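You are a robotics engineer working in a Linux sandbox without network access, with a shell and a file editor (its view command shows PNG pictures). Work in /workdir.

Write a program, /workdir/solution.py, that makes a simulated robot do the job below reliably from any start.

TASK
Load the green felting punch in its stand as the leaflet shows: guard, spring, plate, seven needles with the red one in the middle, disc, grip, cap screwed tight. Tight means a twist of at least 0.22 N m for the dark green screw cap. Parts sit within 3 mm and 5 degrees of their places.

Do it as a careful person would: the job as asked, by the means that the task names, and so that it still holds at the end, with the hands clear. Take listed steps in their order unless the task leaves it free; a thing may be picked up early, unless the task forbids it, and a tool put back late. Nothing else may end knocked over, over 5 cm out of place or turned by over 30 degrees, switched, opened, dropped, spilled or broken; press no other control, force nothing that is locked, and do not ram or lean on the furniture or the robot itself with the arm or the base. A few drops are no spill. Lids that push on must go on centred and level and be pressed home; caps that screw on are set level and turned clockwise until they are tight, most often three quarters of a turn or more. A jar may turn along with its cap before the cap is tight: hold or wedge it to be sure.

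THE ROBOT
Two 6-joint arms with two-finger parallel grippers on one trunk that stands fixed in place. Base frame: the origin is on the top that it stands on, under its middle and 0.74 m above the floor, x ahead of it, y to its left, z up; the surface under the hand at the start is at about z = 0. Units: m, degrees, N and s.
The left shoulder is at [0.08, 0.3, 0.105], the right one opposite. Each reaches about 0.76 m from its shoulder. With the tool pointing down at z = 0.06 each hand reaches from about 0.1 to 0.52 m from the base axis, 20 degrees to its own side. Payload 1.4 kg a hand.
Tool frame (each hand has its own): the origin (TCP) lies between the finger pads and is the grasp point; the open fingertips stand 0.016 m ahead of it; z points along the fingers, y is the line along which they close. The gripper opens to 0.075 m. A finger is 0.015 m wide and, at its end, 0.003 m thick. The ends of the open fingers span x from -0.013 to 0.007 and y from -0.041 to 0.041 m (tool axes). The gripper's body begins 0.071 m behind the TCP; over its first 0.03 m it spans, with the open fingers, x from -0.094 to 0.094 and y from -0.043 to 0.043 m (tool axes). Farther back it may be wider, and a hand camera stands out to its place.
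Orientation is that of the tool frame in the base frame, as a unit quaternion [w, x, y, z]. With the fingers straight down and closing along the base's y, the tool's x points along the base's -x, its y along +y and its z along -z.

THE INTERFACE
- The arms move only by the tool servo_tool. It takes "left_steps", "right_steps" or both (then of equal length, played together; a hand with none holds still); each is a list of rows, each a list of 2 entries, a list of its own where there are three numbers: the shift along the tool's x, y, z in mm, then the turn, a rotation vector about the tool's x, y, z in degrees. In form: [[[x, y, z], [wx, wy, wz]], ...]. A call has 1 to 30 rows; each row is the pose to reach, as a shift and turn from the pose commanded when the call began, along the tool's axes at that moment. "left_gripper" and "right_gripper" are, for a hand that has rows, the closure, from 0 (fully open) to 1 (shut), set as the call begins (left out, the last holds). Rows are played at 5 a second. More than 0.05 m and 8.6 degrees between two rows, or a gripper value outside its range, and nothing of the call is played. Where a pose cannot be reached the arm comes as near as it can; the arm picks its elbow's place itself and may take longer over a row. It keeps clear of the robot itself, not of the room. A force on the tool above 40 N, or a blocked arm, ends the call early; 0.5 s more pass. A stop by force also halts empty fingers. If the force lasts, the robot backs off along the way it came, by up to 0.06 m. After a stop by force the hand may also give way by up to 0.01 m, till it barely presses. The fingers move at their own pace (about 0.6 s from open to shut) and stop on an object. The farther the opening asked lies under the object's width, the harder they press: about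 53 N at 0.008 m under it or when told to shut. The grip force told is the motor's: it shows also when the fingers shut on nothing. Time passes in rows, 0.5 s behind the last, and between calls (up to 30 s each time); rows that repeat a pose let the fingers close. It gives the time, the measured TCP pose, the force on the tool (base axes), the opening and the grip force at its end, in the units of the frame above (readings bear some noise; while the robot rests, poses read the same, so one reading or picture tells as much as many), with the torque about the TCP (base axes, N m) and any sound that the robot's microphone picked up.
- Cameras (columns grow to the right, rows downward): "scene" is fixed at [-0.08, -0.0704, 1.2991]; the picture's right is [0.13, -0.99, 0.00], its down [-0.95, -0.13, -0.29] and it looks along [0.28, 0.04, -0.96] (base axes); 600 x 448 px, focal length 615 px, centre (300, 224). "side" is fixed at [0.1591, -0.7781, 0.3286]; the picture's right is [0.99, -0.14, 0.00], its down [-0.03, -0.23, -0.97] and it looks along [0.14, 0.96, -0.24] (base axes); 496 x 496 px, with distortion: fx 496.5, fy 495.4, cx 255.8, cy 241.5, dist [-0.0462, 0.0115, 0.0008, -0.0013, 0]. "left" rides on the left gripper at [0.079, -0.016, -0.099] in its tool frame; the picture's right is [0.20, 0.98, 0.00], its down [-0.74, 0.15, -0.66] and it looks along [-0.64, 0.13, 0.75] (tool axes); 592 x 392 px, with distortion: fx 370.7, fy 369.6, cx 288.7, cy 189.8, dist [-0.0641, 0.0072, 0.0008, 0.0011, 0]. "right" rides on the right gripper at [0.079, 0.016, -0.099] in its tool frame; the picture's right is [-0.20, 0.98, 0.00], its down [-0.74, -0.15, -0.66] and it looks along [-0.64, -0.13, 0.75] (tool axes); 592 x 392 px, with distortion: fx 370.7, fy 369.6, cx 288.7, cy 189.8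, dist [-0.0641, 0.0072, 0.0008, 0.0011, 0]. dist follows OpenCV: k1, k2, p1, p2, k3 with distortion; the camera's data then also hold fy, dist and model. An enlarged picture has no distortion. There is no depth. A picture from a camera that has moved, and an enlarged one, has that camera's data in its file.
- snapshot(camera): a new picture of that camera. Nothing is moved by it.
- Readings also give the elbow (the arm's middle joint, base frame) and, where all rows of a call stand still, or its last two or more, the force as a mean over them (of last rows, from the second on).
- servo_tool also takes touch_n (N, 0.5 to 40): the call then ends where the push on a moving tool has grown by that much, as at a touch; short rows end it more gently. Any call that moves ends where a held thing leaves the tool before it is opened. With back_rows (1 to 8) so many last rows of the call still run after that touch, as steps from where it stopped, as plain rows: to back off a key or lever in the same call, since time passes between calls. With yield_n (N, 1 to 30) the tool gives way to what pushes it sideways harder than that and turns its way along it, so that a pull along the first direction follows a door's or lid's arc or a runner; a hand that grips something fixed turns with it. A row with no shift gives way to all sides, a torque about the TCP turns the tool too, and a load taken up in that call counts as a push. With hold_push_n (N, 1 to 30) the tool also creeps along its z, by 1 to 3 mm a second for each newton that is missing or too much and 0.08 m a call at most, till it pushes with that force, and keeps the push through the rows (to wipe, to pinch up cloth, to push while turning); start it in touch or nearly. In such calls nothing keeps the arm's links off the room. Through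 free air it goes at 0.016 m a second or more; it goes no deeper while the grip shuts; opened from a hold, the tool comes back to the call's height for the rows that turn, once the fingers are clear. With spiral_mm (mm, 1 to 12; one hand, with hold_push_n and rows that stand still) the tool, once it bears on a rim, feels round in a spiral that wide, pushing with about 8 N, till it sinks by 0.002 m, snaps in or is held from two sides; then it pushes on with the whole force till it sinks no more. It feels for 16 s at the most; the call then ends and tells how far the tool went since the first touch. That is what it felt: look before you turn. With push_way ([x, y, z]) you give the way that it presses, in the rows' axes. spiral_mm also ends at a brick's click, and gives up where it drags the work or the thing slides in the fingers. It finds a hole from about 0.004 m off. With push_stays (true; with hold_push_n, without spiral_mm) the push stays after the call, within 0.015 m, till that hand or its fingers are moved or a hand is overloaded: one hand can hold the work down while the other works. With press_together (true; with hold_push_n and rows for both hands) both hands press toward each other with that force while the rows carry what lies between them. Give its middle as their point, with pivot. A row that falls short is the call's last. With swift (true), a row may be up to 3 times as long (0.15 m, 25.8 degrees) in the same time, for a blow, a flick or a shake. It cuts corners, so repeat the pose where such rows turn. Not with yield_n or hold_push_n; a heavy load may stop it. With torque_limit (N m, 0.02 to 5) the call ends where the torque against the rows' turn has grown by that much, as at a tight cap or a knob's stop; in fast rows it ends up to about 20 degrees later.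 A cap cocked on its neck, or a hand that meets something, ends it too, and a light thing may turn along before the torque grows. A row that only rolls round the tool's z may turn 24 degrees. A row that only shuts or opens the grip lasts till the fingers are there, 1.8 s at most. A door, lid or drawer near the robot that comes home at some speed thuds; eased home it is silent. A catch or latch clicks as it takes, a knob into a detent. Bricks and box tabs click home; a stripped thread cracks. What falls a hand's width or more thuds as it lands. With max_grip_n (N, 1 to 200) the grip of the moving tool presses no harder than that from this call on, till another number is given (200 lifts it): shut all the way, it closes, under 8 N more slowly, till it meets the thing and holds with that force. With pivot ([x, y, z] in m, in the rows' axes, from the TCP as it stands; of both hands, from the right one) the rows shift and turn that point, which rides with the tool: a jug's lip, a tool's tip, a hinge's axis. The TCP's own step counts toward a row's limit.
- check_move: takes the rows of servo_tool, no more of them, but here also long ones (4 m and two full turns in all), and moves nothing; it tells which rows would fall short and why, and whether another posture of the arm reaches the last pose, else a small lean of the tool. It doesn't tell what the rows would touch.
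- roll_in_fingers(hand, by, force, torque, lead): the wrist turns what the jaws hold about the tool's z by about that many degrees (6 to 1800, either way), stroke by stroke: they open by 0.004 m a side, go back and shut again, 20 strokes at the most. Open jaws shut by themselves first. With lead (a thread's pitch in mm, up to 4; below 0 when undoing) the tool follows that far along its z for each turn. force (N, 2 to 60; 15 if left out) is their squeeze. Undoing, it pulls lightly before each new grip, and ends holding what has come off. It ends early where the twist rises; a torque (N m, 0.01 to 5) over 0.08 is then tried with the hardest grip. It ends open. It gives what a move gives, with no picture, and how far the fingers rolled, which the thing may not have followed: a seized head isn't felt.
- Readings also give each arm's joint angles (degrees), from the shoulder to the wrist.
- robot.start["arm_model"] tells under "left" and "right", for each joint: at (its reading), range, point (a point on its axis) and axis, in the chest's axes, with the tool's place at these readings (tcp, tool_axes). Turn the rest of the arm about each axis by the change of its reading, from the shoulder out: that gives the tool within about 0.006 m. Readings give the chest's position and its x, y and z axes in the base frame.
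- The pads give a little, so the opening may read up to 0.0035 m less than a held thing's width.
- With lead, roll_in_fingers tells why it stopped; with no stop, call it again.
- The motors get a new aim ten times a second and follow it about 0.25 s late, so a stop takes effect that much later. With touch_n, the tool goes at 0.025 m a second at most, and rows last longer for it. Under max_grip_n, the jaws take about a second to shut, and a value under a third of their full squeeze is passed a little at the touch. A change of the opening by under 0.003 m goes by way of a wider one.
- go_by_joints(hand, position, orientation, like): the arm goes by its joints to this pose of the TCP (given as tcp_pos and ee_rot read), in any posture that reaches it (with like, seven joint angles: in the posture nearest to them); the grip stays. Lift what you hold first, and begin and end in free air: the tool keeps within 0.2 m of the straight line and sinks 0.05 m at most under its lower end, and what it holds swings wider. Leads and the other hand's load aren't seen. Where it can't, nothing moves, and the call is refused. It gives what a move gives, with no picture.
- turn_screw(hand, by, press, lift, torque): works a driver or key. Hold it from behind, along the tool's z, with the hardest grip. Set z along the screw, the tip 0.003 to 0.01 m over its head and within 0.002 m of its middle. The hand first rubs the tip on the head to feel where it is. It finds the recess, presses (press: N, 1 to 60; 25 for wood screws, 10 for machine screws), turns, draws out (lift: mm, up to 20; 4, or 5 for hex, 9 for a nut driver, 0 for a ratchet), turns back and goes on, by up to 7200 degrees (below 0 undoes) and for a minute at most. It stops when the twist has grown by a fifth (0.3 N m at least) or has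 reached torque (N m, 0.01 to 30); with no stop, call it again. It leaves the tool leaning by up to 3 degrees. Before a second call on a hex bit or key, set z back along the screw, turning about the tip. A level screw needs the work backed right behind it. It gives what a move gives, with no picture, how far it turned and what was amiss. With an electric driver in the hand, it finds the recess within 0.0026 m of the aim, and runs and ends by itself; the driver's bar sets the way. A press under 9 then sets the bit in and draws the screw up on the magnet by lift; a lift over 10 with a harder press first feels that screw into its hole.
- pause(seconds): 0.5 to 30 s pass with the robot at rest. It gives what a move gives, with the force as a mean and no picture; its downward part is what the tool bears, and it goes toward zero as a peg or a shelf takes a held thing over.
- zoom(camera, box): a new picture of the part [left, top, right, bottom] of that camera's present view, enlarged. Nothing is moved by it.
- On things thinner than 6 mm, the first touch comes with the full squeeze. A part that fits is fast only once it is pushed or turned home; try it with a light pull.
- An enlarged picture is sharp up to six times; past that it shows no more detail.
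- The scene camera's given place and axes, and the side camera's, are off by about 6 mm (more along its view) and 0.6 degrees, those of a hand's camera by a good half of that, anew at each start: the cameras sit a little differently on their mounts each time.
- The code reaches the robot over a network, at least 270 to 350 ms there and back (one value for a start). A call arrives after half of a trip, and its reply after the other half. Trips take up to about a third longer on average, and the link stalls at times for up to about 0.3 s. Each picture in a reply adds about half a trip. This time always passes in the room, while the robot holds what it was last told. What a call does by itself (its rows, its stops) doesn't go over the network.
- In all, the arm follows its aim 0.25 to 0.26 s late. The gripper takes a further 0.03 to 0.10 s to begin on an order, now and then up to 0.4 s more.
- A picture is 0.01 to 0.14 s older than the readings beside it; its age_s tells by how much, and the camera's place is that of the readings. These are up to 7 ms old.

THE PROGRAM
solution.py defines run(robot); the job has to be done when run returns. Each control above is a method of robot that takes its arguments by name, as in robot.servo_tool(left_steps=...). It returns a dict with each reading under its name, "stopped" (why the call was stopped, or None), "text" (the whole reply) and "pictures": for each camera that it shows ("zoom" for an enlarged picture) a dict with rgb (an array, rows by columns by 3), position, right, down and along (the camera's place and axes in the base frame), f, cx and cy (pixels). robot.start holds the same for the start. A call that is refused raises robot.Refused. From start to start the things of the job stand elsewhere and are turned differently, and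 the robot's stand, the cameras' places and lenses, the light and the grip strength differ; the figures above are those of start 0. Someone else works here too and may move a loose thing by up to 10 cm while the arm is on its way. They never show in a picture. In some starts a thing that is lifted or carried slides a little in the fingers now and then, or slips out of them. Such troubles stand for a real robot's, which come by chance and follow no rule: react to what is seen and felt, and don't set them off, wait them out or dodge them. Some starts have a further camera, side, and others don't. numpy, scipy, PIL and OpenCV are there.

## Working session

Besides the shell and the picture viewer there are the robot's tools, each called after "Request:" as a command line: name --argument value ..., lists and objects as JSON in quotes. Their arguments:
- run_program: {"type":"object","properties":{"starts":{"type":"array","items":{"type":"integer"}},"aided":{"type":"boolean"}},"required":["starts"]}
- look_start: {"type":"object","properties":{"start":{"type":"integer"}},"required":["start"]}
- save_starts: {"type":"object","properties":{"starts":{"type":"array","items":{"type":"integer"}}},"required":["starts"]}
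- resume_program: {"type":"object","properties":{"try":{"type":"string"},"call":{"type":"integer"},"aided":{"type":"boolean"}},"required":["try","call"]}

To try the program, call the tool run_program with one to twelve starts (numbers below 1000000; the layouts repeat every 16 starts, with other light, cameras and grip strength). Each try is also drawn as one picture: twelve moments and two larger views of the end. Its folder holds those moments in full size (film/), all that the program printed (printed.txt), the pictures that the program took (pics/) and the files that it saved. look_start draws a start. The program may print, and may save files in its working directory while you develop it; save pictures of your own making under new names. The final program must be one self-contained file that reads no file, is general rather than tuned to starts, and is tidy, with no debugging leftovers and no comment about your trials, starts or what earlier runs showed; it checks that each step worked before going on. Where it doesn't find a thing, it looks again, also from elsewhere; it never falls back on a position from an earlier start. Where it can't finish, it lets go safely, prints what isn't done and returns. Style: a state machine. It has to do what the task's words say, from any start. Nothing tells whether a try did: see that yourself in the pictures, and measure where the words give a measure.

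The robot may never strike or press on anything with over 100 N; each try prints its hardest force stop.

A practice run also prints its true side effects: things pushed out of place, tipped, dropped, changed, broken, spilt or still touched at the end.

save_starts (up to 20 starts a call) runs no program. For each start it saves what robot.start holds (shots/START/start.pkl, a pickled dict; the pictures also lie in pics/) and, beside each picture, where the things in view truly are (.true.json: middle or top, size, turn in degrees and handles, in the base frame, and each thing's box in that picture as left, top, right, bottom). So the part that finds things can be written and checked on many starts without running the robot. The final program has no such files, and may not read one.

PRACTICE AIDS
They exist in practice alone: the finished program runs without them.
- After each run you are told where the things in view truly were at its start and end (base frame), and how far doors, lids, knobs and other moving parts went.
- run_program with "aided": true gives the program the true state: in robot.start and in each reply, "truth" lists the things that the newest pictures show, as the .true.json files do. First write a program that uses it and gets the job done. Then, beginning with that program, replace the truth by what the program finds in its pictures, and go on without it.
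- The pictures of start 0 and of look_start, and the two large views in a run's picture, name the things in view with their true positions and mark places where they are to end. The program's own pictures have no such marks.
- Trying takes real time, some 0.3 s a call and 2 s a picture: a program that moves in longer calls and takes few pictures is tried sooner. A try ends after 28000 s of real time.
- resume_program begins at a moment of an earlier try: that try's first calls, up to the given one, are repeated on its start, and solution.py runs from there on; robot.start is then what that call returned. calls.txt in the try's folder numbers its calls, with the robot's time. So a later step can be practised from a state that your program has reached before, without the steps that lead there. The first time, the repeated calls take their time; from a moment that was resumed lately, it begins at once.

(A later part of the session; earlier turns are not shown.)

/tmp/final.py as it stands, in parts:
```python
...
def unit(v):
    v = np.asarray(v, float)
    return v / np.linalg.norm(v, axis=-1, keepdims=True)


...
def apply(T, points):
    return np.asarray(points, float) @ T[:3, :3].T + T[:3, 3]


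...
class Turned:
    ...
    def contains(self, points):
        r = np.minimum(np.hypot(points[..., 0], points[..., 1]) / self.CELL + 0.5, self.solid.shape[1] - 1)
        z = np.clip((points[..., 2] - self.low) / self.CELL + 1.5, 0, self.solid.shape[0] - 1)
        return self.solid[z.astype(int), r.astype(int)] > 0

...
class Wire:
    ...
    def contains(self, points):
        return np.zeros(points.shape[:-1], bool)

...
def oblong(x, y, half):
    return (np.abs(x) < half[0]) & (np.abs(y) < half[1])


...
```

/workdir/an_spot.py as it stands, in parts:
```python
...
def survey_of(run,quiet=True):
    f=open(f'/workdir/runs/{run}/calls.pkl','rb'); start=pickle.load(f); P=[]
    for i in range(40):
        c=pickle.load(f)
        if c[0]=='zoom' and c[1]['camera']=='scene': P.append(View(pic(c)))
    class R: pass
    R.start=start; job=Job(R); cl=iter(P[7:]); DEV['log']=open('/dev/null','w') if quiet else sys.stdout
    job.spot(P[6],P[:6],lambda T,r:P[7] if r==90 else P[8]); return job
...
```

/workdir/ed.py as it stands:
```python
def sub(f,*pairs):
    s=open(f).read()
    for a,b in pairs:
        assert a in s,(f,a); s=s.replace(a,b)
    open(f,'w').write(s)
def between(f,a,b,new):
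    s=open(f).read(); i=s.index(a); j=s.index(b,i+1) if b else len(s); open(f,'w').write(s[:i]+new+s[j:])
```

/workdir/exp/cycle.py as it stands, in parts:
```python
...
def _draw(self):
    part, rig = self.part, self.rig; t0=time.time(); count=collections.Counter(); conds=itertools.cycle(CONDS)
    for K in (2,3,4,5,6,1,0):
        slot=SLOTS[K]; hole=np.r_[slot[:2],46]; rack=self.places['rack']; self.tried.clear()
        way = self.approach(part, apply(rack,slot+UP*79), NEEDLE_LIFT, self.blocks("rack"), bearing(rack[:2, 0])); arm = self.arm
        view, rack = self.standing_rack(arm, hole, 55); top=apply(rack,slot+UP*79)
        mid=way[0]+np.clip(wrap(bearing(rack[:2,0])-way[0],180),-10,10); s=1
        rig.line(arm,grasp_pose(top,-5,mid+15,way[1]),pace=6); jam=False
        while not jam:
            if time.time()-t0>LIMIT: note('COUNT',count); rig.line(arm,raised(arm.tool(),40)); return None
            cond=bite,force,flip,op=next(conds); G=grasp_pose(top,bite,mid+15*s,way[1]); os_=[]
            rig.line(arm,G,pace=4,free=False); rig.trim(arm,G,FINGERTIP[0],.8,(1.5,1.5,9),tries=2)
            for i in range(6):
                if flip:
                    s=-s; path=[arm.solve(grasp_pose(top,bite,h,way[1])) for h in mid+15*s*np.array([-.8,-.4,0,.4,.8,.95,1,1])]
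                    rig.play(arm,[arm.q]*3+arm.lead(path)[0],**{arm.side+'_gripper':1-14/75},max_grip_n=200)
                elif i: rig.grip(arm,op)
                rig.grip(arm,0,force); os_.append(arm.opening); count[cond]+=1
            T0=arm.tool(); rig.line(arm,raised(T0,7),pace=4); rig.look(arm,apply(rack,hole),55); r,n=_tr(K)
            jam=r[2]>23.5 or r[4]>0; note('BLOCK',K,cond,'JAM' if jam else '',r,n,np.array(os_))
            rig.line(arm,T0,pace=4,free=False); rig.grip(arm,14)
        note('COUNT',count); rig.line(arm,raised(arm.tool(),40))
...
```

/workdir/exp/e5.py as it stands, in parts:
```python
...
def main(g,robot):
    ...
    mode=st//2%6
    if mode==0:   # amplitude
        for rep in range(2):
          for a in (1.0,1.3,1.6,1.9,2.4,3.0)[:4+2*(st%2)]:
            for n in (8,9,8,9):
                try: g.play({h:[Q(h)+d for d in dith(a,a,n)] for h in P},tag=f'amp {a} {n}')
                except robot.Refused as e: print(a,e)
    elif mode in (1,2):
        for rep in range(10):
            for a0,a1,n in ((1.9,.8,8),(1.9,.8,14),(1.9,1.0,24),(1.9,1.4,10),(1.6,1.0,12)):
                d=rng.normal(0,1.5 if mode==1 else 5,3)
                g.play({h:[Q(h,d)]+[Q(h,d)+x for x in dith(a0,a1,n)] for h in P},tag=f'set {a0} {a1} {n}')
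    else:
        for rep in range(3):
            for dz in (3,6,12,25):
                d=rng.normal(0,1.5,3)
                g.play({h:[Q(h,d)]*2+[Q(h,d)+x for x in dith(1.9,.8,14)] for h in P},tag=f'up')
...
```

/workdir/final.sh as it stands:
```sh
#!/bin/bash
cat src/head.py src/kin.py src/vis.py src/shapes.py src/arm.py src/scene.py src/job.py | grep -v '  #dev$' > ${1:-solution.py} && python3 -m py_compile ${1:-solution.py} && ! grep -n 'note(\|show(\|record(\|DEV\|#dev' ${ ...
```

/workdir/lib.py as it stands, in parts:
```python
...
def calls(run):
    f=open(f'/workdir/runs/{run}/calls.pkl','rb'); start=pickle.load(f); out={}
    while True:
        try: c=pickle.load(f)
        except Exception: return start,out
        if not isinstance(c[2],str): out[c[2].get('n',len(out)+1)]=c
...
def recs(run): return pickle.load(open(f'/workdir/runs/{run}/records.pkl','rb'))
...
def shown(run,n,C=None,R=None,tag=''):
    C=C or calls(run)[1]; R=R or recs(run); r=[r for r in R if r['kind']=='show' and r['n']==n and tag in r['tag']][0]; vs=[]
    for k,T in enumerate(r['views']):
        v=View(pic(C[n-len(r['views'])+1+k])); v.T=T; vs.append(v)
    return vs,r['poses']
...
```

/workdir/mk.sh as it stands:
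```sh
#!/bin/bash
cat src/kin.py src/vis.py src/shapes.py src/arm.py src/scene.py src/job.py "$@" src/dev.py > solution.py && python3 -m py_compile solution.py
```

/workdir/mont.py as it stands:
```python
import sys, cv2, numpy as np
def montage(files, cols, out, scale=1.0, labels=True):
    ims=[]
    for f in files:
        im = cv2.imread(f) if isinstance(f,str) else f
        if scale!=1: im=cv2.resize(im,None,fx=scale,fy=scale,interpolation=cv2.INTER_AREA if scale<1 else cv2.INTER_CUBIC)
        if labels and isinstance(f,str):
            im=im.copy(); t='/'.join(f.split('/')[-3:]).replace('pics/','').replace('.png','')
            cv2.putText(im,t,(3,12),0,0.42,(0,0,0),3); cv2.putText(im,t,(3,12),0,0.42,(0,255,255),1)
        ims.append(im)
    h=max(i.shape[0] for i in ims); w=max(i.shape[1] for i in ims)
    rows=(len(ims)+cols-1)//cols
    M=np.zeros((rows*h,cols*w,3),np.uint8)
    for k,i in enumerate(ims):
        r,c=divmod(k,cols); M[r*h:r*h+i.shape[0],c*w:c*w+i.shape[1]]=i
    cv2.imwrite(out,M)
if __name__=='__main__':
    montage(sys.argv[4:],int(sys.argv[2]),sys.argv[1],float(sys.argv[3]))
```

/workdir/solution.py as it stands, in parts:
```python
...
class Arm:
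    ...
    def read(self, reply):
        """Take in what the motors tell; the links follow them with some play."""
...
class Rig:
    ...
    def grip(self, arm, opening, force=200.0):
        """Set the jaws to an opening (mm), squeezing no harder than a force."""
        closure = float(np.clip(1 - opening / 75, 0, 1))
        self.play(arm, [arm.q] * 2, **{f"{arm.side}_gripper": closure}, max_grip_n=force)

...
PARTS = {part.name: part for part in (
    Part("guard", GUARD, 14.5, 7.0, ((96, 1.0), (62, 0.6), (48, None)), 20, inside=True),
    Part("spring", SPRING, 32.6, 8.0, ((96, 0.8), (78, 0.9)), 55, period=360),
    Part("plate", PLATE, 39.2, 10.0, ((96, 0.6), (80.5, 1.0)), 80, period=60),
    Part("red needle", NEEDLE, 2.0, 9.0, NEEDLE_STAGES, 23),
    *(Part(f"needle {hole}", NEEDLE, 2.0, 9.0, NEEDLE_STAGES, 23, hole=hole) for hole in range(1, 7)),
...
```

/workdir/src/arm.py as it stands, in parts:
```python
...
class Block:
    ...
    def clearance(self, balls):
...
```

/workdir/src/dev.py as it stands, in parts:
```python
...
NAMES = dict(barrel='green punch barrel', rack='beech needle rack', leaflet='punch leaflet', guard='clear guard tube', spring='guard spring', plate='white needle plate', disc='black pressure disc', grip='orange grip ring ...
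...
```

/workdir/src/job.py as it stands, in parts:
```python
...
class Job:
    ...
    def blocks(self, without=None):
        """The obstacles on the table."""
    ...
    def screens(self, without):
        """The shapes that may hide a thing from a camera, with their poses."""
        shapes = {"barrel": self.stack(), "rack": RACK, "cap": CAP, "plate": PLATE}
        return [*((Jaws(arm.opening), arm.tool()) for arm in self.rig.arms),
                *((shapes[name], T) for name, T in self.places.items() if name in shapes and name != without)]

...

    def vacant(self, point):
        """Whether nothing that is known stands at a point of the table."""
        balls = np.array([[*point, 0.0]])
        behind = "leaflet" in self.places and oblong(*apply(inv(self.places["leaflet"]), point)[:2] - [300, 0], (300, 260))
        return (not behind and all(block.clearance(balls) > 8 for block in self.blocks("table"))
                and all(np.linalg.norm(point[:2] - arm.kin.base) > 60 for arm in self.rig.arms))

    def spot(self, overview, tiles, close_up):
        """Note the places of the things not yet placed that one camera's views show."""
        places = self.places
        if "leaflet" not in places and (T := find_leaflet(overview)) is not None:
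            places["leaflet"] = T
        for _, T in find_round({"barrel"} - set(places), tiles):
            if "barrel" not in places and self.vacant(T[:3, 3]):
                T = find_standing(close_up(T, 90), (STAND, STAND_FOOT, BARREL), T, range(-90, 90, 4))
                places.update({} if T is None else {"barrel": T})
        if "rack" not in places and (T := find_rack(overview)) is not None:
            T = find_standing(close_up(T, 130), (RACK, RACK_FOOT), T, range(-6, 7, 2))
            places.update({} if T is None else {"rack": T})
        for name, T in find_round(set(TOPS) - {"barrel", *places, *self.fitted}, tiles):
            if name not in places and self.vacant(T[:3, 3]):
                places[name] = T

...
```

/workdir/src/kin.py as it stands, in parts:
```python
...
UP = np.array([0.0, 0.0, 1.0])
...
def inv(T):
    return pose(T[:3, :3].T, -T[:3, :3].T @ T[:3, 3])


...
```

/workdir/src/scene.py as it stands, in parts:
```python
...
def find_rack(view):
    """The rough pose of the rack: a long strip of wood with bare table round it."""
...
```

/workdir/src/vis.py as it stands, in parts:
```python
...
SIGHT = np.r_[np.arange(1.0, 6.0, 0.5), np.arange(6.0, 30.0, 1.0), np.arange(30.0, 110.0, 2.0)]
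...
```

Request:
run_program --starts '[93,86,88]' --aided true

```text
start 93: the program ran to its end; ended at 233 s after 149 calls; force stops 0; side effects: none; picture: runs/036_start93/film.png
truly, at the start (base frame, m): clear guard tube middle [0.236, 0.228, 0.018], turned 90.0 degrees; guard spring middle [0.213, 0.16, 0.012], turned -118.0 degrees; white needle plate middle [0.004, 0.114, 0.013], turned -178.0 degrees; red topped needle middle [0.334, 0.071, 0.047], turned 1.0 degrees; yellow topped needle middle [0.332, 0.191, 0.047], turned 1.0 degrees; yellow topped needle middle [0.333, 0.161, 0.047], turned 1.0 degrees; yellow topped needle middle [0.333, 0.131, 0.047], turned 1.0 degrees; yellow topped needle middle [0.333, 0.101, 0.047], turned 1.0 degrees; black pressure disc middle [0.079, -0.075, 0.007], turned 102.0 degrees; orange grip ring middle [0.207, -0.154, 0.01], turned -76.0 degrees; dark green screw cap middle [0.316, -0.192, 0.022], turned -158.0 degrees; mended teal t-shirt middle [0.499, -0.367, 0.033], its own corners (two of the hem, then the upper outer ends) [[0.401, -0.393, 0.002], [0.492, -0.405, 0.002], [0.572, -0.434, 0.003], [0.458, -0.298, 0.003]], the middle of its top edge [0.601, -0.333, 0.009], 22% lying open; punch leaflet middle [0.502, 0.105, 0.133], turned -88.0 degrees; beech needle rack middle [0.331, 0.101, 0.023], turned -89.0 degrees; folded teal t-shirt middle [0.243, -0.374, 0.03], turned -89.0 degrees; folded teal t-shirt middle [0.249, -0.369, 0.01], turned -91.0 degrees
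truly, at the end (base frame, m): clear guard tube middle [0.236, 0.228, 0.018], turned 90.0 degrees; guard spring middle [0.213, 0.16, 0.012], turned -118.0 degrees; white needle plate middle [0.004, 0.114, 0.013], turned -178.0 degrees; red topped needle middle [0.334, 0.071, 0.047], turned 1.0 degrees; yellow topped needle middle [0.334, 0.041, 0.047], turned 1.0 degrees; yellow topped needle middle [0.335, 0.011, 0.047], turned 1.0 degrees; yellow topped needle middle [0.332, 0.191, 0.047], turned 1.0 degrees; yellow topped needle middle [0.333, 0.161, 0.047], turned 1.0 degrees; yellow topped needle middle [0.333, 0.131, 0.047], turned 1.0 degrees; yellow topped needle middle [0.333, 0.101, 0.047], turned 1.0 degrees; black pressure disc middle [0.079, -0.075, 0.007], turned 102.0 degrees; orange grip ring middle [0.207, -0.154, 0.01], turned -76.0 degrees; dark green screw cap middle [0.316, -0.192, 0.022], turned -158.0 degrees; beech needle rack middle [0.331, 0.101, 0.023], turned -89.0 degrees; folded teal t-shirt middle [0.243, -0.374, 0.03], turned -89.0 degrees; folded teal t-shirt middle [0.249, -0.369, 0.01], turned -91.0 degrees
Not done: guard, spring, plate, red needle, needle 1, needle 2, needle 3, needle 4, needle 5, needle 6, disc, grip, cap, tightening the cap

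start 86: the program ran to its end; ended at 247 s after 148 calls; force stops 0; side effects: none; picture: runs/036_start86/film.png
truly, at the start (base frame, m): clear guard tube middle [0.163, 0.053, 0.018], turned -57.0 degrees; guard spring middle [0.177, 0.124, 0.012], turned -66.0 degrees; white needle plate middle [0.006, 0.161, 0.013], turned -163.0 degrees; yellow topped needle middle [0.265, 0.282, 0.047], turned -4.0 degrees; yellow topped needle middle [0.263, 0.252, 0.047], turned -4.0 degrees; black pressure disc middle [0.081, -0.066, 0.007], turned -106.0 degrees; orange grip ring middle [0.372, -0.202, 0.01], turned -127.0 degrees; dark green screw cap middle [0.283, -0.058, 0.022], turned 111.0 degrees; mended teal t-shirt middle [0.499, -0.367, 0.033], its own corners (two of the hem, then the upper outer ends) [[0.401, -0.393, 0.002], [0.492, -0.405, 0.002], [0.572, -0.434, 0.003], [0.458, -0.298, 0.003]], the middle of its top edge [0.601, -0.333, 0.009], 22% lying open; beech needle rack middle [0.257, 0.192, 0.023], turned -94.0 degrees; folded teal t-shirt middle [0.243, -0.374, 0.03], turned -89.0 degrees; folded teal t-shirt middle [0.249, -0.369, 0.01], turned -91.0 degrees; punch leaflet middle [0.433, 0.08, 0.133], turned -90.0 degrees; green punch barrel middle [0.215, -0.03, 0.07], turned -90.0 degrees
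truly, at the end (base frame, m): clear guard tube middle [0.163, 0.053, 0.018], turned -57.0 degrees; guard spring middle [0.177, 0.124, 0.012], turned -66.0 degrees; white needle plate middle [0.006, 0.161, 0.013], turned -163.0 degrees; red topped needle middle [0.257, 0.162, 0.047], turned -4.0 degrees; yellow topped needle middle [0.254, 0.132, 0.047], turned -4.0 degrees; yellow topped needle middle [0.252, 0.102, 0.047], turned -4.0 degrees; yellow topped needle middle [0.265, 0.282, 0.047], turned -4.0 degrees; yellow topped needle middle [0.263, 0.252, 0.047], turned -4.0 degrees; yellow topped needle middle [0.261, 0.222, 0.047], turned -4.0 degrees; yellow topped needle middle [0.259, 0.192, 0.047], turned -4.0 degrees; black pressure disc middle [0.081, -0.066, 0.007], turned -106.0 degrees; orange grip ring middle [0.372, -0.202, 0.01], turned -127.0 degrees; dark green screw cap middle [0.283, -0.058, 0.022], turned 111.0 degrees; beech needle rack middle [0.257, 0.192, 0.023], turned -94.0 degrees; punch leaflet middle [0.433, 0.08, 0.133], turned -90.0 degrees; folded teal t-shirt middle [0.243, -0.374, 0.03], turned -89.0 degrees
Not done: guard, spring, plate, red needle, needle 1, needle 2, needle 3, needle 4, needle 5, needle 6, disc, grip, cap, tightening the cap

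start 88: the program ran to its end; ended at 241 s after 149 calls; force stops 0; side effects: none; picture: runs/036_start88/film.png
truly, at the start (base frame, m): clear guard tube middle [0.158, -0.126, 0.018], turned 1.0 degrees; guard spring middle [0.245, 0.095, 0.012], turned 167.0 degrees; white needle plate middle [0.181, 0.246, 0.013], turned 12.0 degrees; yellow topped needle middle [0.404, 0.234, 0.047], turned -21.0 degrees; yellow topped needle middle [0.393, 0.206, 0.047], turned -21.0 degrees; yellow topped needle middle [0.382, 0.178, 0.047], turned -21.0 degrees; black pressure disc middle [0.383, -0.007, 0.007], turned -50.0 degrees; orange grip ring middle [0.389, -0.122, 0.01], turned -158.0 degrees; dark green screw cap middle [0.194, -0.02, 0.022], turned -178.0 degrees; beech needle rack middle [0.369, 0.151, 0.023], turned -111.0 degrees; folded teal t-shirt middle [0.293, -0.424, 0.03], turned -89.0 degrees; folded teal t-shirt middle [0.299, -0.419, 0.01], turned -91.0 degrees; mended teal t-shirt middle [0.549, -0.417, 0.033], its own corners (two of the hem, then the upper outer ends) [[0.451, -0.443, 0.002], [0.542, -0.455, 0.002], [0.622, -0.484, 0.003], [0.508, -0.348, 0.003]], the middle of its top edge [0.651, -0.383, 0.009], 22% lying open; green punch barrel middle [0.265, -0.08, 0.07], turned -90.0 degrees; punch leaflet middle [0.566, 0.003, 0.133], turned -88.0 degrees
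truly, at the end (base frame, m): clear guard tube middle [0.138, -0.215, 0.018], turned -6.0 degrees; guard spring middle [0.245, 0.095, 0.012], turned 167.0 degrees; white needle plate middle [0.181, 0.246, 0.013], turned 12.0 degrees; yellow topped needle middle [0.339, 0.067, 0.047], turned -21.0 degrees; yellow topped needle middle [0.404, 0.234, 0.047], turned -21.0 degrees; yellow topped needle middle [0.393, 0.206, 0.047], turned -21.0 degrees; yellow topped needle middle [0.382, 0.178, 0.047], turned -21.0 degrees; yellow topped needle middle [0.371, 0.15, 0.047], turned -21.0 degrees; black pressure disc middle [0.383, -0.007, 0.007], turned -50.0 degrees; orange grip ring middle [0.389, -0.122, 0.01], turned -158.0 degrees; dark green screw cap middle [0.194, -0.02, 0.022], turned -178.0 degrees; folded teal t-shirt middle [0.293, -0.424, 0.03], turned -89.0 degrees; beech needle rack middle [0.369, 0.151, 0.023], turned -111.0 degrees; folded teal t-shirt middle [0.299, -0.419, 0.01], turned -91.0 degrees; green punch barrel middle [0.265, -0.08, 0.07], turned -90.0 degrees; mended teal t-shirt middle [0.549, -0.417, 0.033], its own corners (two of the hem, then the upper outer ends) [[0.451, -0.443, 0.002], [0.542, -0.455, 0.002], [0.622, -0.484, 0.003], [0.508, -0.348, 0.003]], the middle of its top edge [0.651, -0.383, 0.009], 22% lying open
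Not done: guard, spring, plate, red needle, needle 1, needle 2, needle 3, needle 4, needle 5, needle 6, disc, grip, cap, tightening the cap
```

```bash
cd /workdir; for r in runs/036*; do echo $r; grep -E 'SPOT|found [a-z]+ [0-9.]+ [-0-9]|tight|TROU' $r/notes.txt | sed 's/array//g' | cut -c1-200; done; python3 mont.py v/m.jpg 4 0.5 runs/036_start93/dbg/*search*
```

```text
runs/036_start86
[21] found barrel 0.75 217,-29; barrel 0.75 217,-29;
[23] found grip 0.89 372,-198; disc 0.86 86,-64; disc 0.86 86,-64; plate 0.80 11,159; plate 0.79 11,159; guard 0.79 166,53; guard 0.78 166,53; cap 0.70 284,-56; cap 0.67 284,-56; spring 0.63 182,125; 
[77] found disc 0.75 84,-57; guard 0.57 167,63;
[77] SPOT {'disc': ([-2.,  7.]), 'guard': ([ 1., 10.])}
[86] found cap 0.62 218,-121; spring 0.47 179,137; spring 0.34 178,123;
[86] SPOT {'cap': ([-66., -65.]), 'spring': ([-3., 12.])}
[95] found disc 0.80 84,-64; grip 0.45 377,-201;
[95] SPOT {'disc': ([-2.,  0.]), 'grip': ([ 5., -3.])}
[100] found guard 0.67 163,53; disc 0.59 80,-65; cap 0.31 235,25;
[100] SPOT {'guard': ([-3.,  0.]), 'disc': ([-6., -1.])}
[108] found guard 0.66 164,55; cap 0.60 254,-107; spring 0.56 182,124; grip 0.55 371,-199; cap 0.54 287,-56;
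[108] SPOT {'guard': ([-2.,  2.]), 'cap': ([-30., -51.]), 'spring': ([ 0., -1.]), 'grip': ([-1., -1.])}
[116] found spring 0.40 168,135;
[116] SPOT {'rack': ([-7.,  6.]), 'spring': ([-14.,  10.])}
[124] found grip 0.66 371,-203; cap 0.39 280,-61;
[124] SPOT {'grip': ([-1., -5.]), 'cap': ([-4., -5.])}
[132] found grip 0.70 373,-201; guard 0.62 164,51; cap 0.60 283,-58;
[132] SPOT {'grip': ([ 1., -3.]), 'guard': ([-2., -2.]), 'cap': ([-1., -2.])}
[140] found grip 0.56 370,-193;
[140] SPOT {'grip': ([-2.,  5.])}
[148] SPOT {'rack': ([-2., 10.])}
[148] TROUBLE search the guard is nowhere to be seen
runs/036_start88
[21] found barrel 0.81 263,-88; barrel 0.80 263,-88;
[23] found grip 0.90 386,-133; grip 0.89 385,-132; disc 0.82 382,-17; disc 0.82 382,-17; cap 0.81 192,-27; plate 0.80 182,238; cap 0.80 192,-27; guard 0.78 155,-133; guard 0.77 155,-133; guard 0.76 15
[77] SPOT {}
[85] SPOT {'rack': ([ 3., -2.])}
[93] found guard 0.66 135,-222; cap 0.61 195,-26;
[93] SPOT {'guard': ([-20., -89.]), 'cap': ([3., 1.])}
[101] found cap 0.69 194,-24; grip 0.67 385,-130; plate 0.44 182,246;
[101] SPOT {'rack': ([24., 50.]), 'cap': ([2., 3.]), 'grip': ([-1.,  3.]), 'plate': ([0., 8.])}
[109] found cap 0.75 191,-28;
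[109] SPOT {'cap': ([-1., -1.])}
[117] found plate 0.67 181,239; spring 0.41 249,89; spring 0.37 233,83;
[117] SPOT {'plate': ([-1.,  1.]), 'spring': ([14.,  3.])}
[125] found grip 0.67 384,-135; cap 0.63 321,-20;
[125] SPOT {'rack': ([-2., -7.]), 'grip': ([-2., -2.]), 'cap': ([129.,   7.])}
[133] found grip 0.80 385,-133; disc 0.77 384,-14; cap 0.68 302,-33; cap 0.67 193,-26; plate 0.47 183,238;
[133] SPOT {'rack': ([0., 2.]), 'grip': ([-1.,  0.]), 'disc': ([2., 3.]), 'cap': ([1., 1.]), 'plate': ([1., 0.])}
[141] found cap 0.76 192,-28; disc 0.75 380,-16; grip 0.55 383,-128; spring 0.49 239,96; spring 0.32 246,83;
[141] SPOT {'rack': ([-3.,  1.]), 'cap': ([ 0., -1.]), 'disc': ([-2.,  1.]), 'grip': ([-3.,  5.]), 'spring': ([ 4., 10.])}
[149] found disc 0.80 379,-14; spring 0.40 243,88;
[149] SPOT {'rack': ([-4.,  3.]), 'disc': ([-3.,  3.]), 'spring': ([8., 2.])}
[149] TROUBLE search the guard is nowhere to be seen
runs/036_start93
[21] found barrel 0.81 225,-16; barrel 0.58 224,-16;
[23] found grip 0.89 217,-140; grip 0.89 217,-140; grip 0.89 217,-140; grip 0.88 217,-140; disc 0.78 89,-60; disc 0.78 89,-60; cap 0.76 327,-178; guard 0.56 245,245; spring 0.47 226,179; spring 0.43 2
[77] found disc 0.63 87,-53;
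[77] SPOT {'disc': ([-2.,  7.])}
[85] found plate 0.58 12,124;
[85] SPOT {'rack': ([ 89., -44.]), 'plate': ([ 12., 124.])}
[85] tight vantage 19.73 [ -30.39  -33.01  128.73   82.99   97.05 -107.42]
[93] found grip 0.69 211,-152; cap 0.32 286,-232; spring 0.30 292,-127;
[93] SPOT {'grip': ([ -6., -12.]), 'cap': ([-41., -54.]), 'spring': ([  66., -306.])}
[101] found disc 0.57 86,-61;
[101] SPOT {'disc': ([-3., -1.])}
[109] found cap 0.62 266,-88; grip 0.49 217,-137; spring 0.45 214,178; spring 0.37 227,175;
[109] SPOT {'cap': ([-61.,  90.]), 'grip': ([0., 3.]), 'spring': ([-12.,  -1.])}
[117] found spring 0.44 210,183; guard 0.39 245,246; plate 0.38 251,247;
[117] SPOT {'spring': ([-16.,   4.]), 'guard': ([0., 1.])}
[125] found cap 0.57 322,-184; cap 0.48 289,-198;
[125] SPOT {'rack': ([-102.,  -88.]), 'cap': ([-5., -6.])}
[133] found cap 0.75 325,-180; cap 0.50 300,-187; grip 0.41 216,-143;
[133] SPOT {'cap': ([-2., -2.]), 'grip': ([-1., -3.])}
[141] SPOT {'rack': ([-2., -3.])}
[149] SPOT {'rack': ([-3., -1.])}
[149] TROUBLE search the guard is nowhere to be seen
```

View /workdir/v/m.jpg

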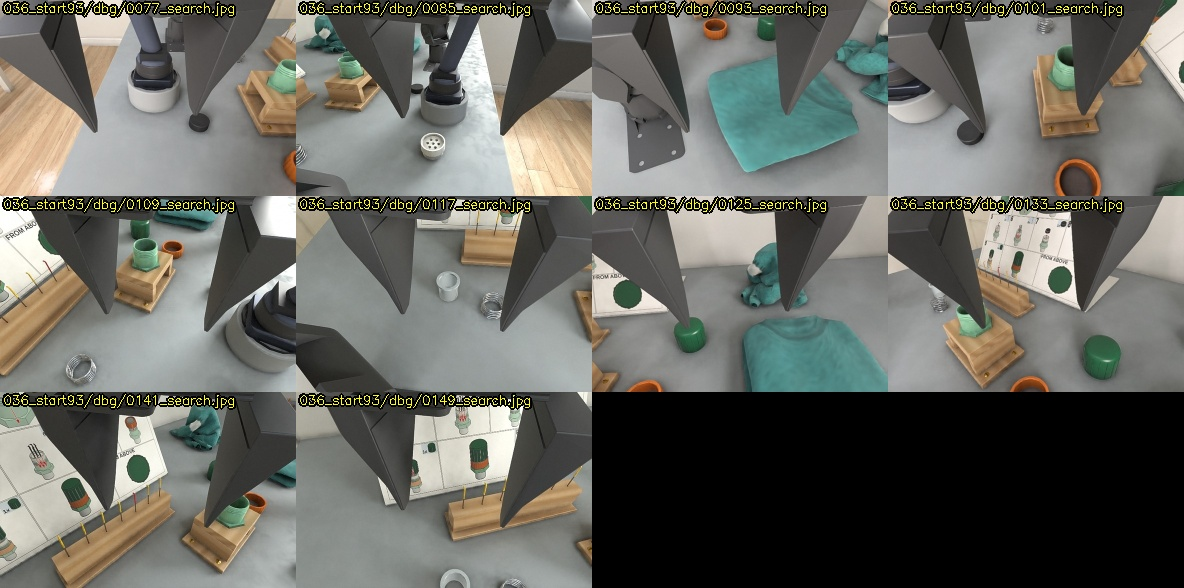

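```bash
cd /workdir && cat src/vis.py; sed -n 1,58p src/kin.py
```

```text
class View:
    """One undistorted picture and the pose of its camera (columns: right, down, along)."""

    def __init__(self, picture):
        self.T = camera_pose(picture)
        self.f = float(picture["f"])
        self.centre = np.array([picture["cx"], picture["cy"]]) - 0.5
        self.rgb = np.asarray(picture["rgb"], np.uint8)
        self.size = np.array(self.rgb.shape[1::-1])
        self.smooth = cv2.GaussianBlur(self.rgb.astype(np.float32), (0, 0), 0.7)

    @property
    def eye(self):
        return self.T[:3, 3]

    def project(self, points):
        p = (np.asarray(points, float) - self.eye) @ self.T[:3, :3]
        return self.centre + self.f * p[..., :2] / np.maximum(p[..., 2:], 1.0)

    def rays(self, pixels):
        xy = (np.asarray(pixels, float) - self.centre) / self.f
        return unit(np.concatenate([xy, np.ones_like(xy[..., :1])], -1) @ self.T[:3, :3].T)

    def on_level(self, pixels, height):
        rays = self.rays(pixels)
        return self.eye + rays * ((height - self.eye[2]) / rays[..., 2:])

    def pixels_per_mm(self, point):
        return self.f / max((point - self.eye) @ self.T[:3, 2], 1.0)

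    def shows(self, pixels, border=2):
        return ((pixels >= border) & (pixels <= self.size - 1 - border)).all(-1)

    def sample(self, pixels, image=None):
        image = self.smooth if image is None else image
        pixels = np.asarray(pixels, np.float32)
        grid = pixels.reshape(len(pixels), -1, 2)
        values = cv2.remap(image, grid, None, cv2.INTER_LINEAR, borderMode=cv2.BORDER_REPLICATE)
        return values.reshape(pixels.shape[:-1] + image.shape[2:])


def edge_field(image, blur):
    """Edge direction at each pixel as a doubled-angle vector, near unit length on clear edges."""
    gx = cv2.Sobel(image, cv2.CV_32F, 1, 0, scale=0.125)
    gy = cv2.Sobel(image, cv2.CV_32F, 0, 1, scale=0.125)
    xx, yy, xy = (gx * gx).mean(2), (gy * gy).mean(2), (gx * gy).mean(2)
    floor = max(4 * float(np.percentile(xx + yy, 35)), 0.6)
    return cv2.GaussianBlur(np.dstack([xx - yy, 2 * xy]) / (xx + yy + floor)[..., None], (0, 0), blur)


def circle(radius, height, count=72, centre=(0.0, 0.0)):
    a = np.arange(count) * 2 * np.pi / count
    points = np.c_[centre[0] + radius * np.cos(a), centre[1] + radius * np.sin(a), np.full(count, height)]
    return points, np.c_[-np.sin(a), np.cos(a), np.zeros(count)]


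def line(a, b, count):
    a, b = np.asarray(a, float), np.asarray(b, float)
    return a + np.outer((np.arange(count) + 0.5) / count, b - a), np.tile(unit(b - a), (count, 1))


def join(curves):
    return np.vstack([c[0] for c in curves]), np.vstack([c[1] for c in curves])


def flagged(sharp, rounded):
    """An outline: points, tangents and which of them lie on sharp edges and not on silhouettes."""
    points, tangents = join([*sharp, *rounded])
    return points, tangents, np.arange(len(points)) < sum(len(curve[0]) for curve in sharp)


class Turned:
    """A solid of revolution: its section, its sharp edges and the walls that give a silhouette."""

    CELL = 0.1

    def __init__(self, section, edges, walls):
        section = np.array(section, float)
        self.radius, self.low, self.high = section[:, 0].max(), section[:, 1].min(), section[:, 1].max()
        cells = np.round((section - [0, self.low]) / self.CELL).astype(np.int32) + [0, 1]
        self.solid = np.zeros((cells[:, 1].max() + 2, cells[:, 0].max() + 2), np.uint8)
        cv2.fillPoly(self.solid, [cells], 1)
        self.edges = join(edges)
        self.walls = join([line(*wall) for wall in walls])

    def contains(self, points):
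        r = np.minimum(np.hypot(points[..., 0], points[..., 1]) / self.CELL + 0.5, self.solid.shape[1] - 1)
        z = np.clip((points[..., 2] - self.low) / self.CELL + 1.5, 0, self.solid.shape[0] - 1)
        return self.solid[z.astype(int), r.astype(int)] > 0

    def silhouettes(self, eye):
        (r, z), (dr, dz) = self.walls[0].T, self.walls[1].T
        cosine = (r + dr * (eye[2] - z) / dz) / max(np.hypot(eye[0], eye[1]), 1e-6)
        real = np.abs(cosine) < 1
        for side in (1, -1):
            a = np.arctan2(eye[1], eye[0]) + side * np.arccos(np.clip(cosine, -1, 1))
            points = np.c_[r * np.cos(a), r * np.sin(a), z][real]
            normals = np.c_[dz * np.cos(a), dz * np.sin(a), -dr][real]
            yield points, unit(np.cross(normals, eye - points))

    def outline(self, eye):
        return flagged([self.edges], self.silhouettes(eye))


class Domed(Turned):
    """A solid of revolution whose top edge is rounded with the given radius."""

    def __init__(self, radius, height, rounding, edges, walls):
        a = np.linspace(0, np.pi / 2, 12)
        arc = np.c_[radius - rounding + rounding * np.cos(a), height - rounding + rounding * np.sin(a)]
        super().__init__([(0, 0), (radius, 0), *arc, (0, height)], edges, walls)
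        self.rounding = rounding
        self.core = circle(radius - rounding, height - rounding, 96)[0]

    def silhouettes(self, eye):
        yield from super().silhouettes(eye)
        outward, toward = unit(self.core * [1, 1, 0]), eye - self.core
        a, b = (toward * outward).sum(1), toward[:, 2]
        slope = np.arctan2(b, a) - np.arccos(np.minimum(self.rounding / np.hypot(a, b), 1))
        normals = outward * np.cos(slope)[:, None] + UP * np.sin(slope)[:, None]
        rim, real = self.core + self.rounding * normals, (slope > 0) & (slope < np.pi / 2)
        yield rim[real], unit(np.cross(normals, eye - rim))[real]


class Wire:
    """A round wire along a curve; it shows as two edges, and some marks, and hides next to nothing."""

    def __init__(self, points, tangents, radii, marks=()):
        self.points, self.tangents, self.marks = points, tangents, marks
        self.radii = np.broadcast_to(radii, len(points))
        self.low, self.high = (points[:, 2] - self.radii).min(), (points[:, 2] + self.radii).max()
        self.radius = (np.hypot(*points[:, :2].T) + self.radii).max()

    def contains(self, points):
        return np.zeros(points.shape[:-1], bool)

    def outline(self, eye):
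        aside = unit(np.cross(self.tangents, eye - self.points)) * self.radii[:, None]
        facing = [unit(points[:, :2]) @ unit(eye[:2]) > 0.6 for points, _ in self.marks]
        return flagged([], [(self.points + aside, self.tangents), (self.points - aside, self.tangents),
                            *((points[near], tangents[near]) for (points, tangents), near in zip(self.marks, facing))])


def oblong(x, y, half):
    return (np.abs(x) < half[0]) & (np.abs(y) < half[1])


class Box:
    """An upright box round the origin, by its half sides, the heights of its foot and top, and its bore."""

    def __init__(self, half, low, high, bore=0.0):
        self.half, self.low, self.high, self.bore = np.array(half), low, high, bore
        corners = self.half * [(1, 1), (-1, 1), (-1, -1), (1, -1)]
        ends = [((*corners[i - 1], high), (*corners[i], high)) for i in range(4)]
        ends += [((*corner, low), (*corner, high)) for corner in corners]
        self.edges = join([line(a, b, int(np.linalg.norm(np.subtract(a, b)) / 4) + 1) for a, b in ends])

    def contains(self, points):
        x, y, z = np.moveaxis(points, -1, 0)
        return oblong(x, y, self.half) & (z > self.low) & (z < self.high) & (np.hypot(x, y) >= self.bore)

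    def outline(self, eye):
        return flagged([self.edges], [])


class Jaws:
    """The two fingers at an opening, in the tool's frame."""

    low, high = 0.0, 16.0
    OUTER = join([line((5.55, 2.84, 15.89), (5.74, 7.56, -11.15), 20), line((4.89, 0.6, 16.71), (4.89, 1.4, 16.71), 3),
                  line((5.74, 7.56, -11.15), (6.01, 15.39, -30.49), 12)])
    INNER = join([line((4.81, 0.07, 16.22), (-5.77, 0.07, 16.12), 8),
                  line((-5.77, 0.07, 16.12), (-21.74, 0.21, -1.52), 14)])

    def __init__(self, opening):
        self.half = opening / 2

    def contains(self, points):
        x, y, z = points[..., 0], np.abs(points[..., 1]) - self.half, points[..., 2]
        thickness = np.interp(z, [-70, -30, -11, 16], [18, 15, 7.4, 2.8])
        return (y > 0.3) & (y < thickness) & (x < 5.5) & (x > np.maximum(0.88 * z - 20, -90)) & (z < 16.3) & (z > -95)

    def outline(self, eye):
        curves = []
        for side in (1, -1):
            shown = [self.OUTER, self.INNER] if self.half - side * eye[1] > 8 else [self.OUTER]
            curves += [((points + [0, self.half, 0]) * [1, side, 1], along * [1, side, 1]) for points, along in shown]
        return flagged([], curves)


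class Group:
    """Several shapes, each with its pose, as one."""

    def __init__(self, members):
        self.members = [(shape, T, inv(T)) for shape, T in members]
        self.low = min(T[2, 3] + shape.low for shape, T in members)
        self.high = max(T[2, 3] + shape.high for shape, T in members)

    def contains(self, points):
        return np.any([shape.contains(apply(back, points)) for shape, _, back in self.members], 0)

    def outline(self, eye):
        outlines = [(T, *shape.outline(apply(back, eye))) for shape, T, back in self.members]
        points, tangents = join([(apply(T, points), tangents @ T[:3, :3].T) for T, points, tangents, _ in outlines])
        return points, tangents, np.concatenate([sharp for *_, sharp in outlines])


SIGHT = np.r_[np.arange(1.0, 6.0, 0.5), np.arange(6.0, 30.0, 1.0), np.arange(30.0, 110.0, 2.0)]


def visible_outline(view, shape, T, others=()):
    """The points and tangents of a shape's outline (own frame) that a view shows."""
    eye = apply(inv(T), view.eye)
    points, tangents, sharp = shape.outline(eye)
    sight = points[:, None] + unit(eye - points)[:, None] * SIGHT[:, None]
    hidden = shape.contains(sight) & (sharp[:, None] | (SIGHT >= 6))
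    for other, place in others:
        hidden |= other.contains(apply(inv(place) @ T, sight))
    seen = ~hidden.any(1) & view.shows(view.project(apply(T, points)))
    return points[seen], tangents[seen]


def in_picture(view, T, points, tangents):
    """Pixels and unit normals of outline points."""
    pixels = view.project(apply(T, points))
    along = view.project(apply(T, points + 0.05 * tangents)) - pixels
    return pixels, unit(along[:, ::-1] * [1, -1] + 1e-12)


def moved(T, step, about):
    """A pose shifted by step[:3] and turned by step[3:] about a point."""
    R = rot(step[3:])
    return pose(R @ T[:3, :3], R @ (T[:3, 3] - about) + about + step[:3])


def nearest_edges(view, pixels, normals, reach):
    """Offset along each normal to the likeliest edge, and how clear that edge is (0 to 1)."""
    offsets = np.arange(-np.ceil(2 * reach) - 2, np.ceil(2 * reach) + 2.1, 0.5)
    across = normals[:, None, ::-1] * [1, -1]
    grid = pixels[:, None] + normals[:, None] * offsets[:, None]
    strip = [view.sample(grid + across * k) for k in (-2.0, 0.0, 2.0)]
    profile = sum(strip) / 3
    slope = np.sqrt(((profile[:, 2:] - profile[:, :-2]) ** 2).mean(2))
    sideways = np.sqrt(((strip[2] - strip[0])[:, 2:-2] ** 2).mean(2)) / 4
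    before, peak, after = slope[:, :-2], slope[:, 1:-1], slope[:, 2:]
    place = offsets[2:-2] + np.clip(0.25 * (before - after) / (before - 2 * peak + after - 1e-6), -0.25, 0.25)
    clear = peak**2 / (peak**2 + 6 * sideways**2 + 1.5) * ((peak >= before) & (peak > after))
    best = np.argmax(clear * peak**0.4 * np.exp(-0.5 * (place / reach) ** 2), 1)
    rows = np.arange(len(pixels))
    return place[rows, best], clear[rows, best]


def fit(views, shape, T, others=(), shift=20.0, tilt=10.0, spin=0.01, reaches=(1.3, 0.7, 0.35, 0.15), prior=None):
    """Lay a shape's outline on the edges in the views.

    shift (mm), tilt and spin (degrees) say how far the pose may stray from the prior,
    and reaches (mm) how far edges are sought in each round.
    Returns the pose and, for each view, the share of the outline that lies on an edge.
    """
    prior = T if prior is None else prior
    middle = [0, 0, (shape.low + shape.high) / 2]
    stiffness = 1 / np.r_[[shift] * 3, np.radians([tilt, tilt, spin])] ** 2
    support = [0.0] * len(views)
    for reach in reaches:
        outlines = [visible_outline(view, shape, T, others) for view in views]
        for _ in range(3):
            about, frame = apply(T, middle), np.eye(6)
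            frame[3:, 3:] = T[:3, :3]
            stray = np.r_[about - apply(prior, middle), rotvec(T[:3, :3] @ prior[:3, :3].T)]
            H = frame @ np.diag(stiffness) @ frame.T
            g = -H @ stray
            for k, (view, (points, tangents)) in enumerate(zip(views, outlines)):
                if len(points) < 12:
                    support[k] = 0.0
                    continue
                pixels, normals = in_picture(view, T, points, tangents)
                width = max(reach * view.pixels_per_mm(about), 0.6 + reach)
                offsets, clear = nearest_edges(view, pixels, normals, width)
                J = edge_jacobian(view, apply(T, points), normals, about)
                weights = clear / (1 + (offsets / (0.9 * width)) ** 2) ** 2
                H += J.T @ (J * weights[:, None])
                g += J.T @ (weights * offsets)
                support[k] = float(np.mean(clear * (np.abs(offsets) < 1.0)))
            T = moved(T, np.linalg.solve(H, g), about)
    return T, support


def edge_jacobian(view, points, normals, about):
    p = (points - view.eye) @ view.T[:3, :3]
    slope = np.c_[normals, -(normals * p[:, :2]).sum(1) / p[:, 2]] * (view.f / p[:, 2:]) @ view.T[:3, :3].T
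    return np.c_[slope, np.cross(points - about, slope)]


def doubled(normals):
    return np.c_[normals[:, 0] ** 2 - normals[:, 1] ** 2, 2 * normals[:, 0] * normals[:, 1]].astype(np.float32)


def slide(field, pixels, normals, span):
    """Match of an outline with an edge field for every shift of up to span pixels."""
    padded = cv2.copyMakeBorder(field, span, span, span, span, cv2.BORDER_CONSTANT, value=0)
    cells = np.clip(np.round(pixels).astype(int), 0, np.array(field.shape[1::-1]) - 1)
    low, high = cells.min(0), cells.max(0)
    template = np.zeros((*(high - low + 1)[::-1], 2), np.float32)
    np.add.at(template, (cells[:, 1] - low[1], cells[:, 0] - low[0]), doubled(normals))
    window = padded[low[1]:high[1] + 2 * span + 1, low[0]:high[0] + 2 * span + 1]
    return cv2.matchTemplate(window, template, cv2.TM_CCORR) / len(pixels)


def search(view, shape, T, others=(), span=20.0, depths=(-8, -4, 0, 4, 8), tilts=(0,), spins=(0,), keep=3):
    """The likeliest poses near T, by sliding the outline over the picture (span and depths in mm)."""
    about = apply(T, [0, 0, shape.high])
    shrink = min(1.0, 2.0 / view.pixels_per_mm(about))
    field = edge_field(cv2.resize(view.smooth, None, fx=shrink, fy=shrink, interpolation=cv2.INTER_AREA), 0.7)
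    cells = int(span * view.pixels_per_mm(about) * shrink) + 1
    ray = unit(about - view.eye)
    level = unit(np.cross(ray, T[:3, 2]) + 1e-9)
    found = []
    for nod, roll, spin in itertools.product(tilts, tilts, spins):
        turned = moved(T, np.r_[0, 0, 0, np.radians(level * nod + ray * roll + T[:3, 2] * spin)], about)
        points, tangents = visible_outline(view, shape, turned, others)
        if len(points) < 12:
            continue
        for depth in depths:
            trial = moved(turned, np.r_[ray * depth, 0, 0, 0], about)
            pixels, normals = in_picture(view, trial, points, tangents)
            _, score, _, at = cv2.minMaxLoc(slide(field, (pixels + 0.5) * shrink - 0.5, normals, cells))
            new_ray = view.rays(view.project(about) + (np.array(at) - cells) / shrink)
            found.append((score, moved(trial, np.r_[0, 0, 0, np.cross(ray, new_ray)], view.eye)))
    return [trial for _, trial in sorted(found, key=lambda item: -item[0])[:keep]]


def find(view, shape, T, others=(), shift=20.0, tilt=10.0, spin=0.01, **where):
    """Search for a shape near T and fit it. Returns its pose and support."""
    fits = [fit([view], shape, trial, others, shift, tilt, spin, prior=pose(T[:3, :3], trial[:3, 3]))
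            for trial in search(view, shape, T, others, **where)]
    best, support = max(fits, key=lambda item: item[1][0], default=(T, [0.0]))
    return best, support[0]


def loose_support(view, shape, T, others, support):
    """A fit's support, reckoned anew if it is poor: cameras and parts may well be a little off their places."""
    if support > 0.45:
        return support
    return max(support, fit([view], shape, T, others, shift=2, tilt=1.5, spin=0.5)[1][0] - 0.1)


def best_match(views, shape, trials, others=()):
    """The trial pose whose outline lies best on the edges in the views."""
    scores = np.zeros(len(trials))
    for view in views:
        field = edge_field(view.smooth, 1.2)
        points, tangents = visible_outline(view, shape, trials[len(trials) // 2], others)
        for k, trial in enumerate(trials if len(points) else ()):
            pixels, normals = in_picture(view, trial, points, tangents)
            scores[k] += (view.sample(pixels, field) * doubled(normals)).sum() / len(points)
    return trials[np.argmax(scores)]


def find_in_pair(views, shape, T, others=(), tilt=10.0, spin=0.01, **where):
    """Find a shape near T in the first view, then along that line of sight in the second, and fit it to both."""
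    fits = [(T, [0.0, 0.0])]
    for trial in search(views[0], shape, T, others, depths=(0,), **where):
        trial = fit(views[:1], shape, trial, others, tilt=tilt, spin=spin)[0]
        ray = unit(apply(trial, [0, 0, shape.high / 2]) - views[0].eye)
        trial = best_match(views[1:], shape, [shifted(trial, ray * d) for d in np.arange(-7, 7.1, 0.25)], others)
        fits.append(fit(views, shape, trial, others, tilt=tilt, spin=spin, reaches=(0.7, 0.35, 0.15)))
    return max(fits, key=lambda item: sum(item[1]))


def warmth(rgb):
    """Near 0.6 on red or yellow paint, near 0 on steel."""
    return (rgb[..., 0] - rgb[..., 2]) / (rgb[..., 0] + rgb[..., 2] + 20)
import collections
import contextlib
import functools
import itertools
from dataclasses import dataclass

import cv2
import numpy as np
from scipy.optimize import least_squares
from scipy.spatial.distance import cdist
from scipy.spatial.transform import Rotation

UP = np.array([0.0, 0.0, 1.0])


def unit(v):
    v = np.asarray(v, float)
    return v / np.linalg.norm(v, axis=-1, keepdims=True)


def rot(vector):
    return Rotation.from_rotvec(vector).as_matrix()


def rotvec(matrix):
    return Rotation.from_matrix(matrix).as_rotvec()


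def pose(axes, origin):
    T = np.eye(4)
    T[:3, :3], T[:3, 3] = axes, origin
    return T


def inv(T):
    return pose(T[:3, :3].T, -T[:3, :3].T @ T[:3, 3])


def apply(T, points):
    return np.asarray(points, float) @ T[:3, :3].T + T[:3, 3]


def shifted(T, shift):
    return pose(T[:3, :3], T[:3, 3] + shift)


def raised(T, height):
    return shifted(T, UP * height)


def upright(point, yaw=0.0):
    return pose(rot(UP * np.radians(yaw)), point)


def bearing(vector):
    return np.degrees(np.arctan2(vector[1], vector[0]))
```

```bash
cd /workdir && cp src/job.py old/job_holdrack.py && python3 - <<'E'
from ed import *
between('src/job.py','    def vacant(','    def spot(','''    def vacant(self, T, view):
        """Whether nothing that is known stands at a place on the table, or hides it in a view."""
        point = T[:3, 3]
        sight = point + UP * 30 + np.outer(SIGHT, unit(view.eye - point))
        behind = "leaflet" in self.places and oblong(*apply(inv(self.places["leaflet"]), point)[:2] - [300, 0], (300, 260))
        return (not behind and all(block.clearance(np.array([[*point, 0.0]])) > 8 for block in self.blocks("table"))
                and all(np.linalg.norm(point[:2] - arm.kin.base) > 60 for arm in self.rig.arms)
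                and not any(shape.contains(apply(inv(place), sight)).any() for shape, place in self.screens("table")))

''')
sub('src/job.py',("self.vacant(T[:3, 3])","self.vacant(T, overview)"),("(T := find_rack(overview)) is not None:","(T := find_rack(overview)) is not None and self.vacant(T, overview):"))
E
cat > an_spot2.py <<'E'
from an_spot import *
for run in ('036_start93','036_start86','036_start88'):
    job=survey_of(run); s,C=calls(run); R=recs(run); ref=dict(job.places); out=[]
    for r in R:
        if r['kind']=='show' and r['tag']=='search':
            (v,),_=shown(run,r['n'],C,R)
            for name in ('cap','rack','plate','spring','guard'):
                job.places={k:T for k,T in ref.items() if k!=name}; job.spot(v,[v],lambda T,r:v)
                if name in job.places and name in ref and (e:=np.linalg.norm((job.places[name]-ref[name])[:2,3]))>20: out.append((r['n'],name,round(e)))
    print(run,set(NAMES)-set(ref),out)
E
python3 an_spot2.py; python3 an_spot.py 2>&1 | grep missing | grep -v "missing set() far {}"
```

```text
036_start93 {'plate'} [(93, 'cap', 68), (93, 'spring', 313)]
036_start86 set() []
036_start88 set() [(93, 'guard', 91), (101, 'rack', 55)]
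025_start75 missing set() far {'spring': 12}
025_start81 missing set() far {'spring': 16}
027_start93 missing {'plate'} far {}
```

```bash
cd /workdir && python3 - <<'E'
s=open('exp/cycle.py').read()
s=s.replace("                elif i: rig.grip(arm,op)\n","                if op<14: rig.grip(arm,op); pre.append(arm.opening)\n").replace("os_=[]","os_=[]; pre=[]").replace("np.array(os_))","np.array(os_),np.array(pre))").replace("range(6):","range(10):")
s=s.replace("time.time()-t0>LIMIT","sum(count.values())>=LIMIT").replace("[arm.q]*3+arm.lead","[arm.q]*2+arm.lead")
s+='''Job.part=property(lambda s:PARTS['needle 1'])
'''
open('exp/cycle2.py','w').write(s)
E
./mk.sh; (cat exp/cycle2.py; echo "LIMIT=70; CONDS=[(14,25,1,3)]") >> solution.py
```

```text
(no output)
```

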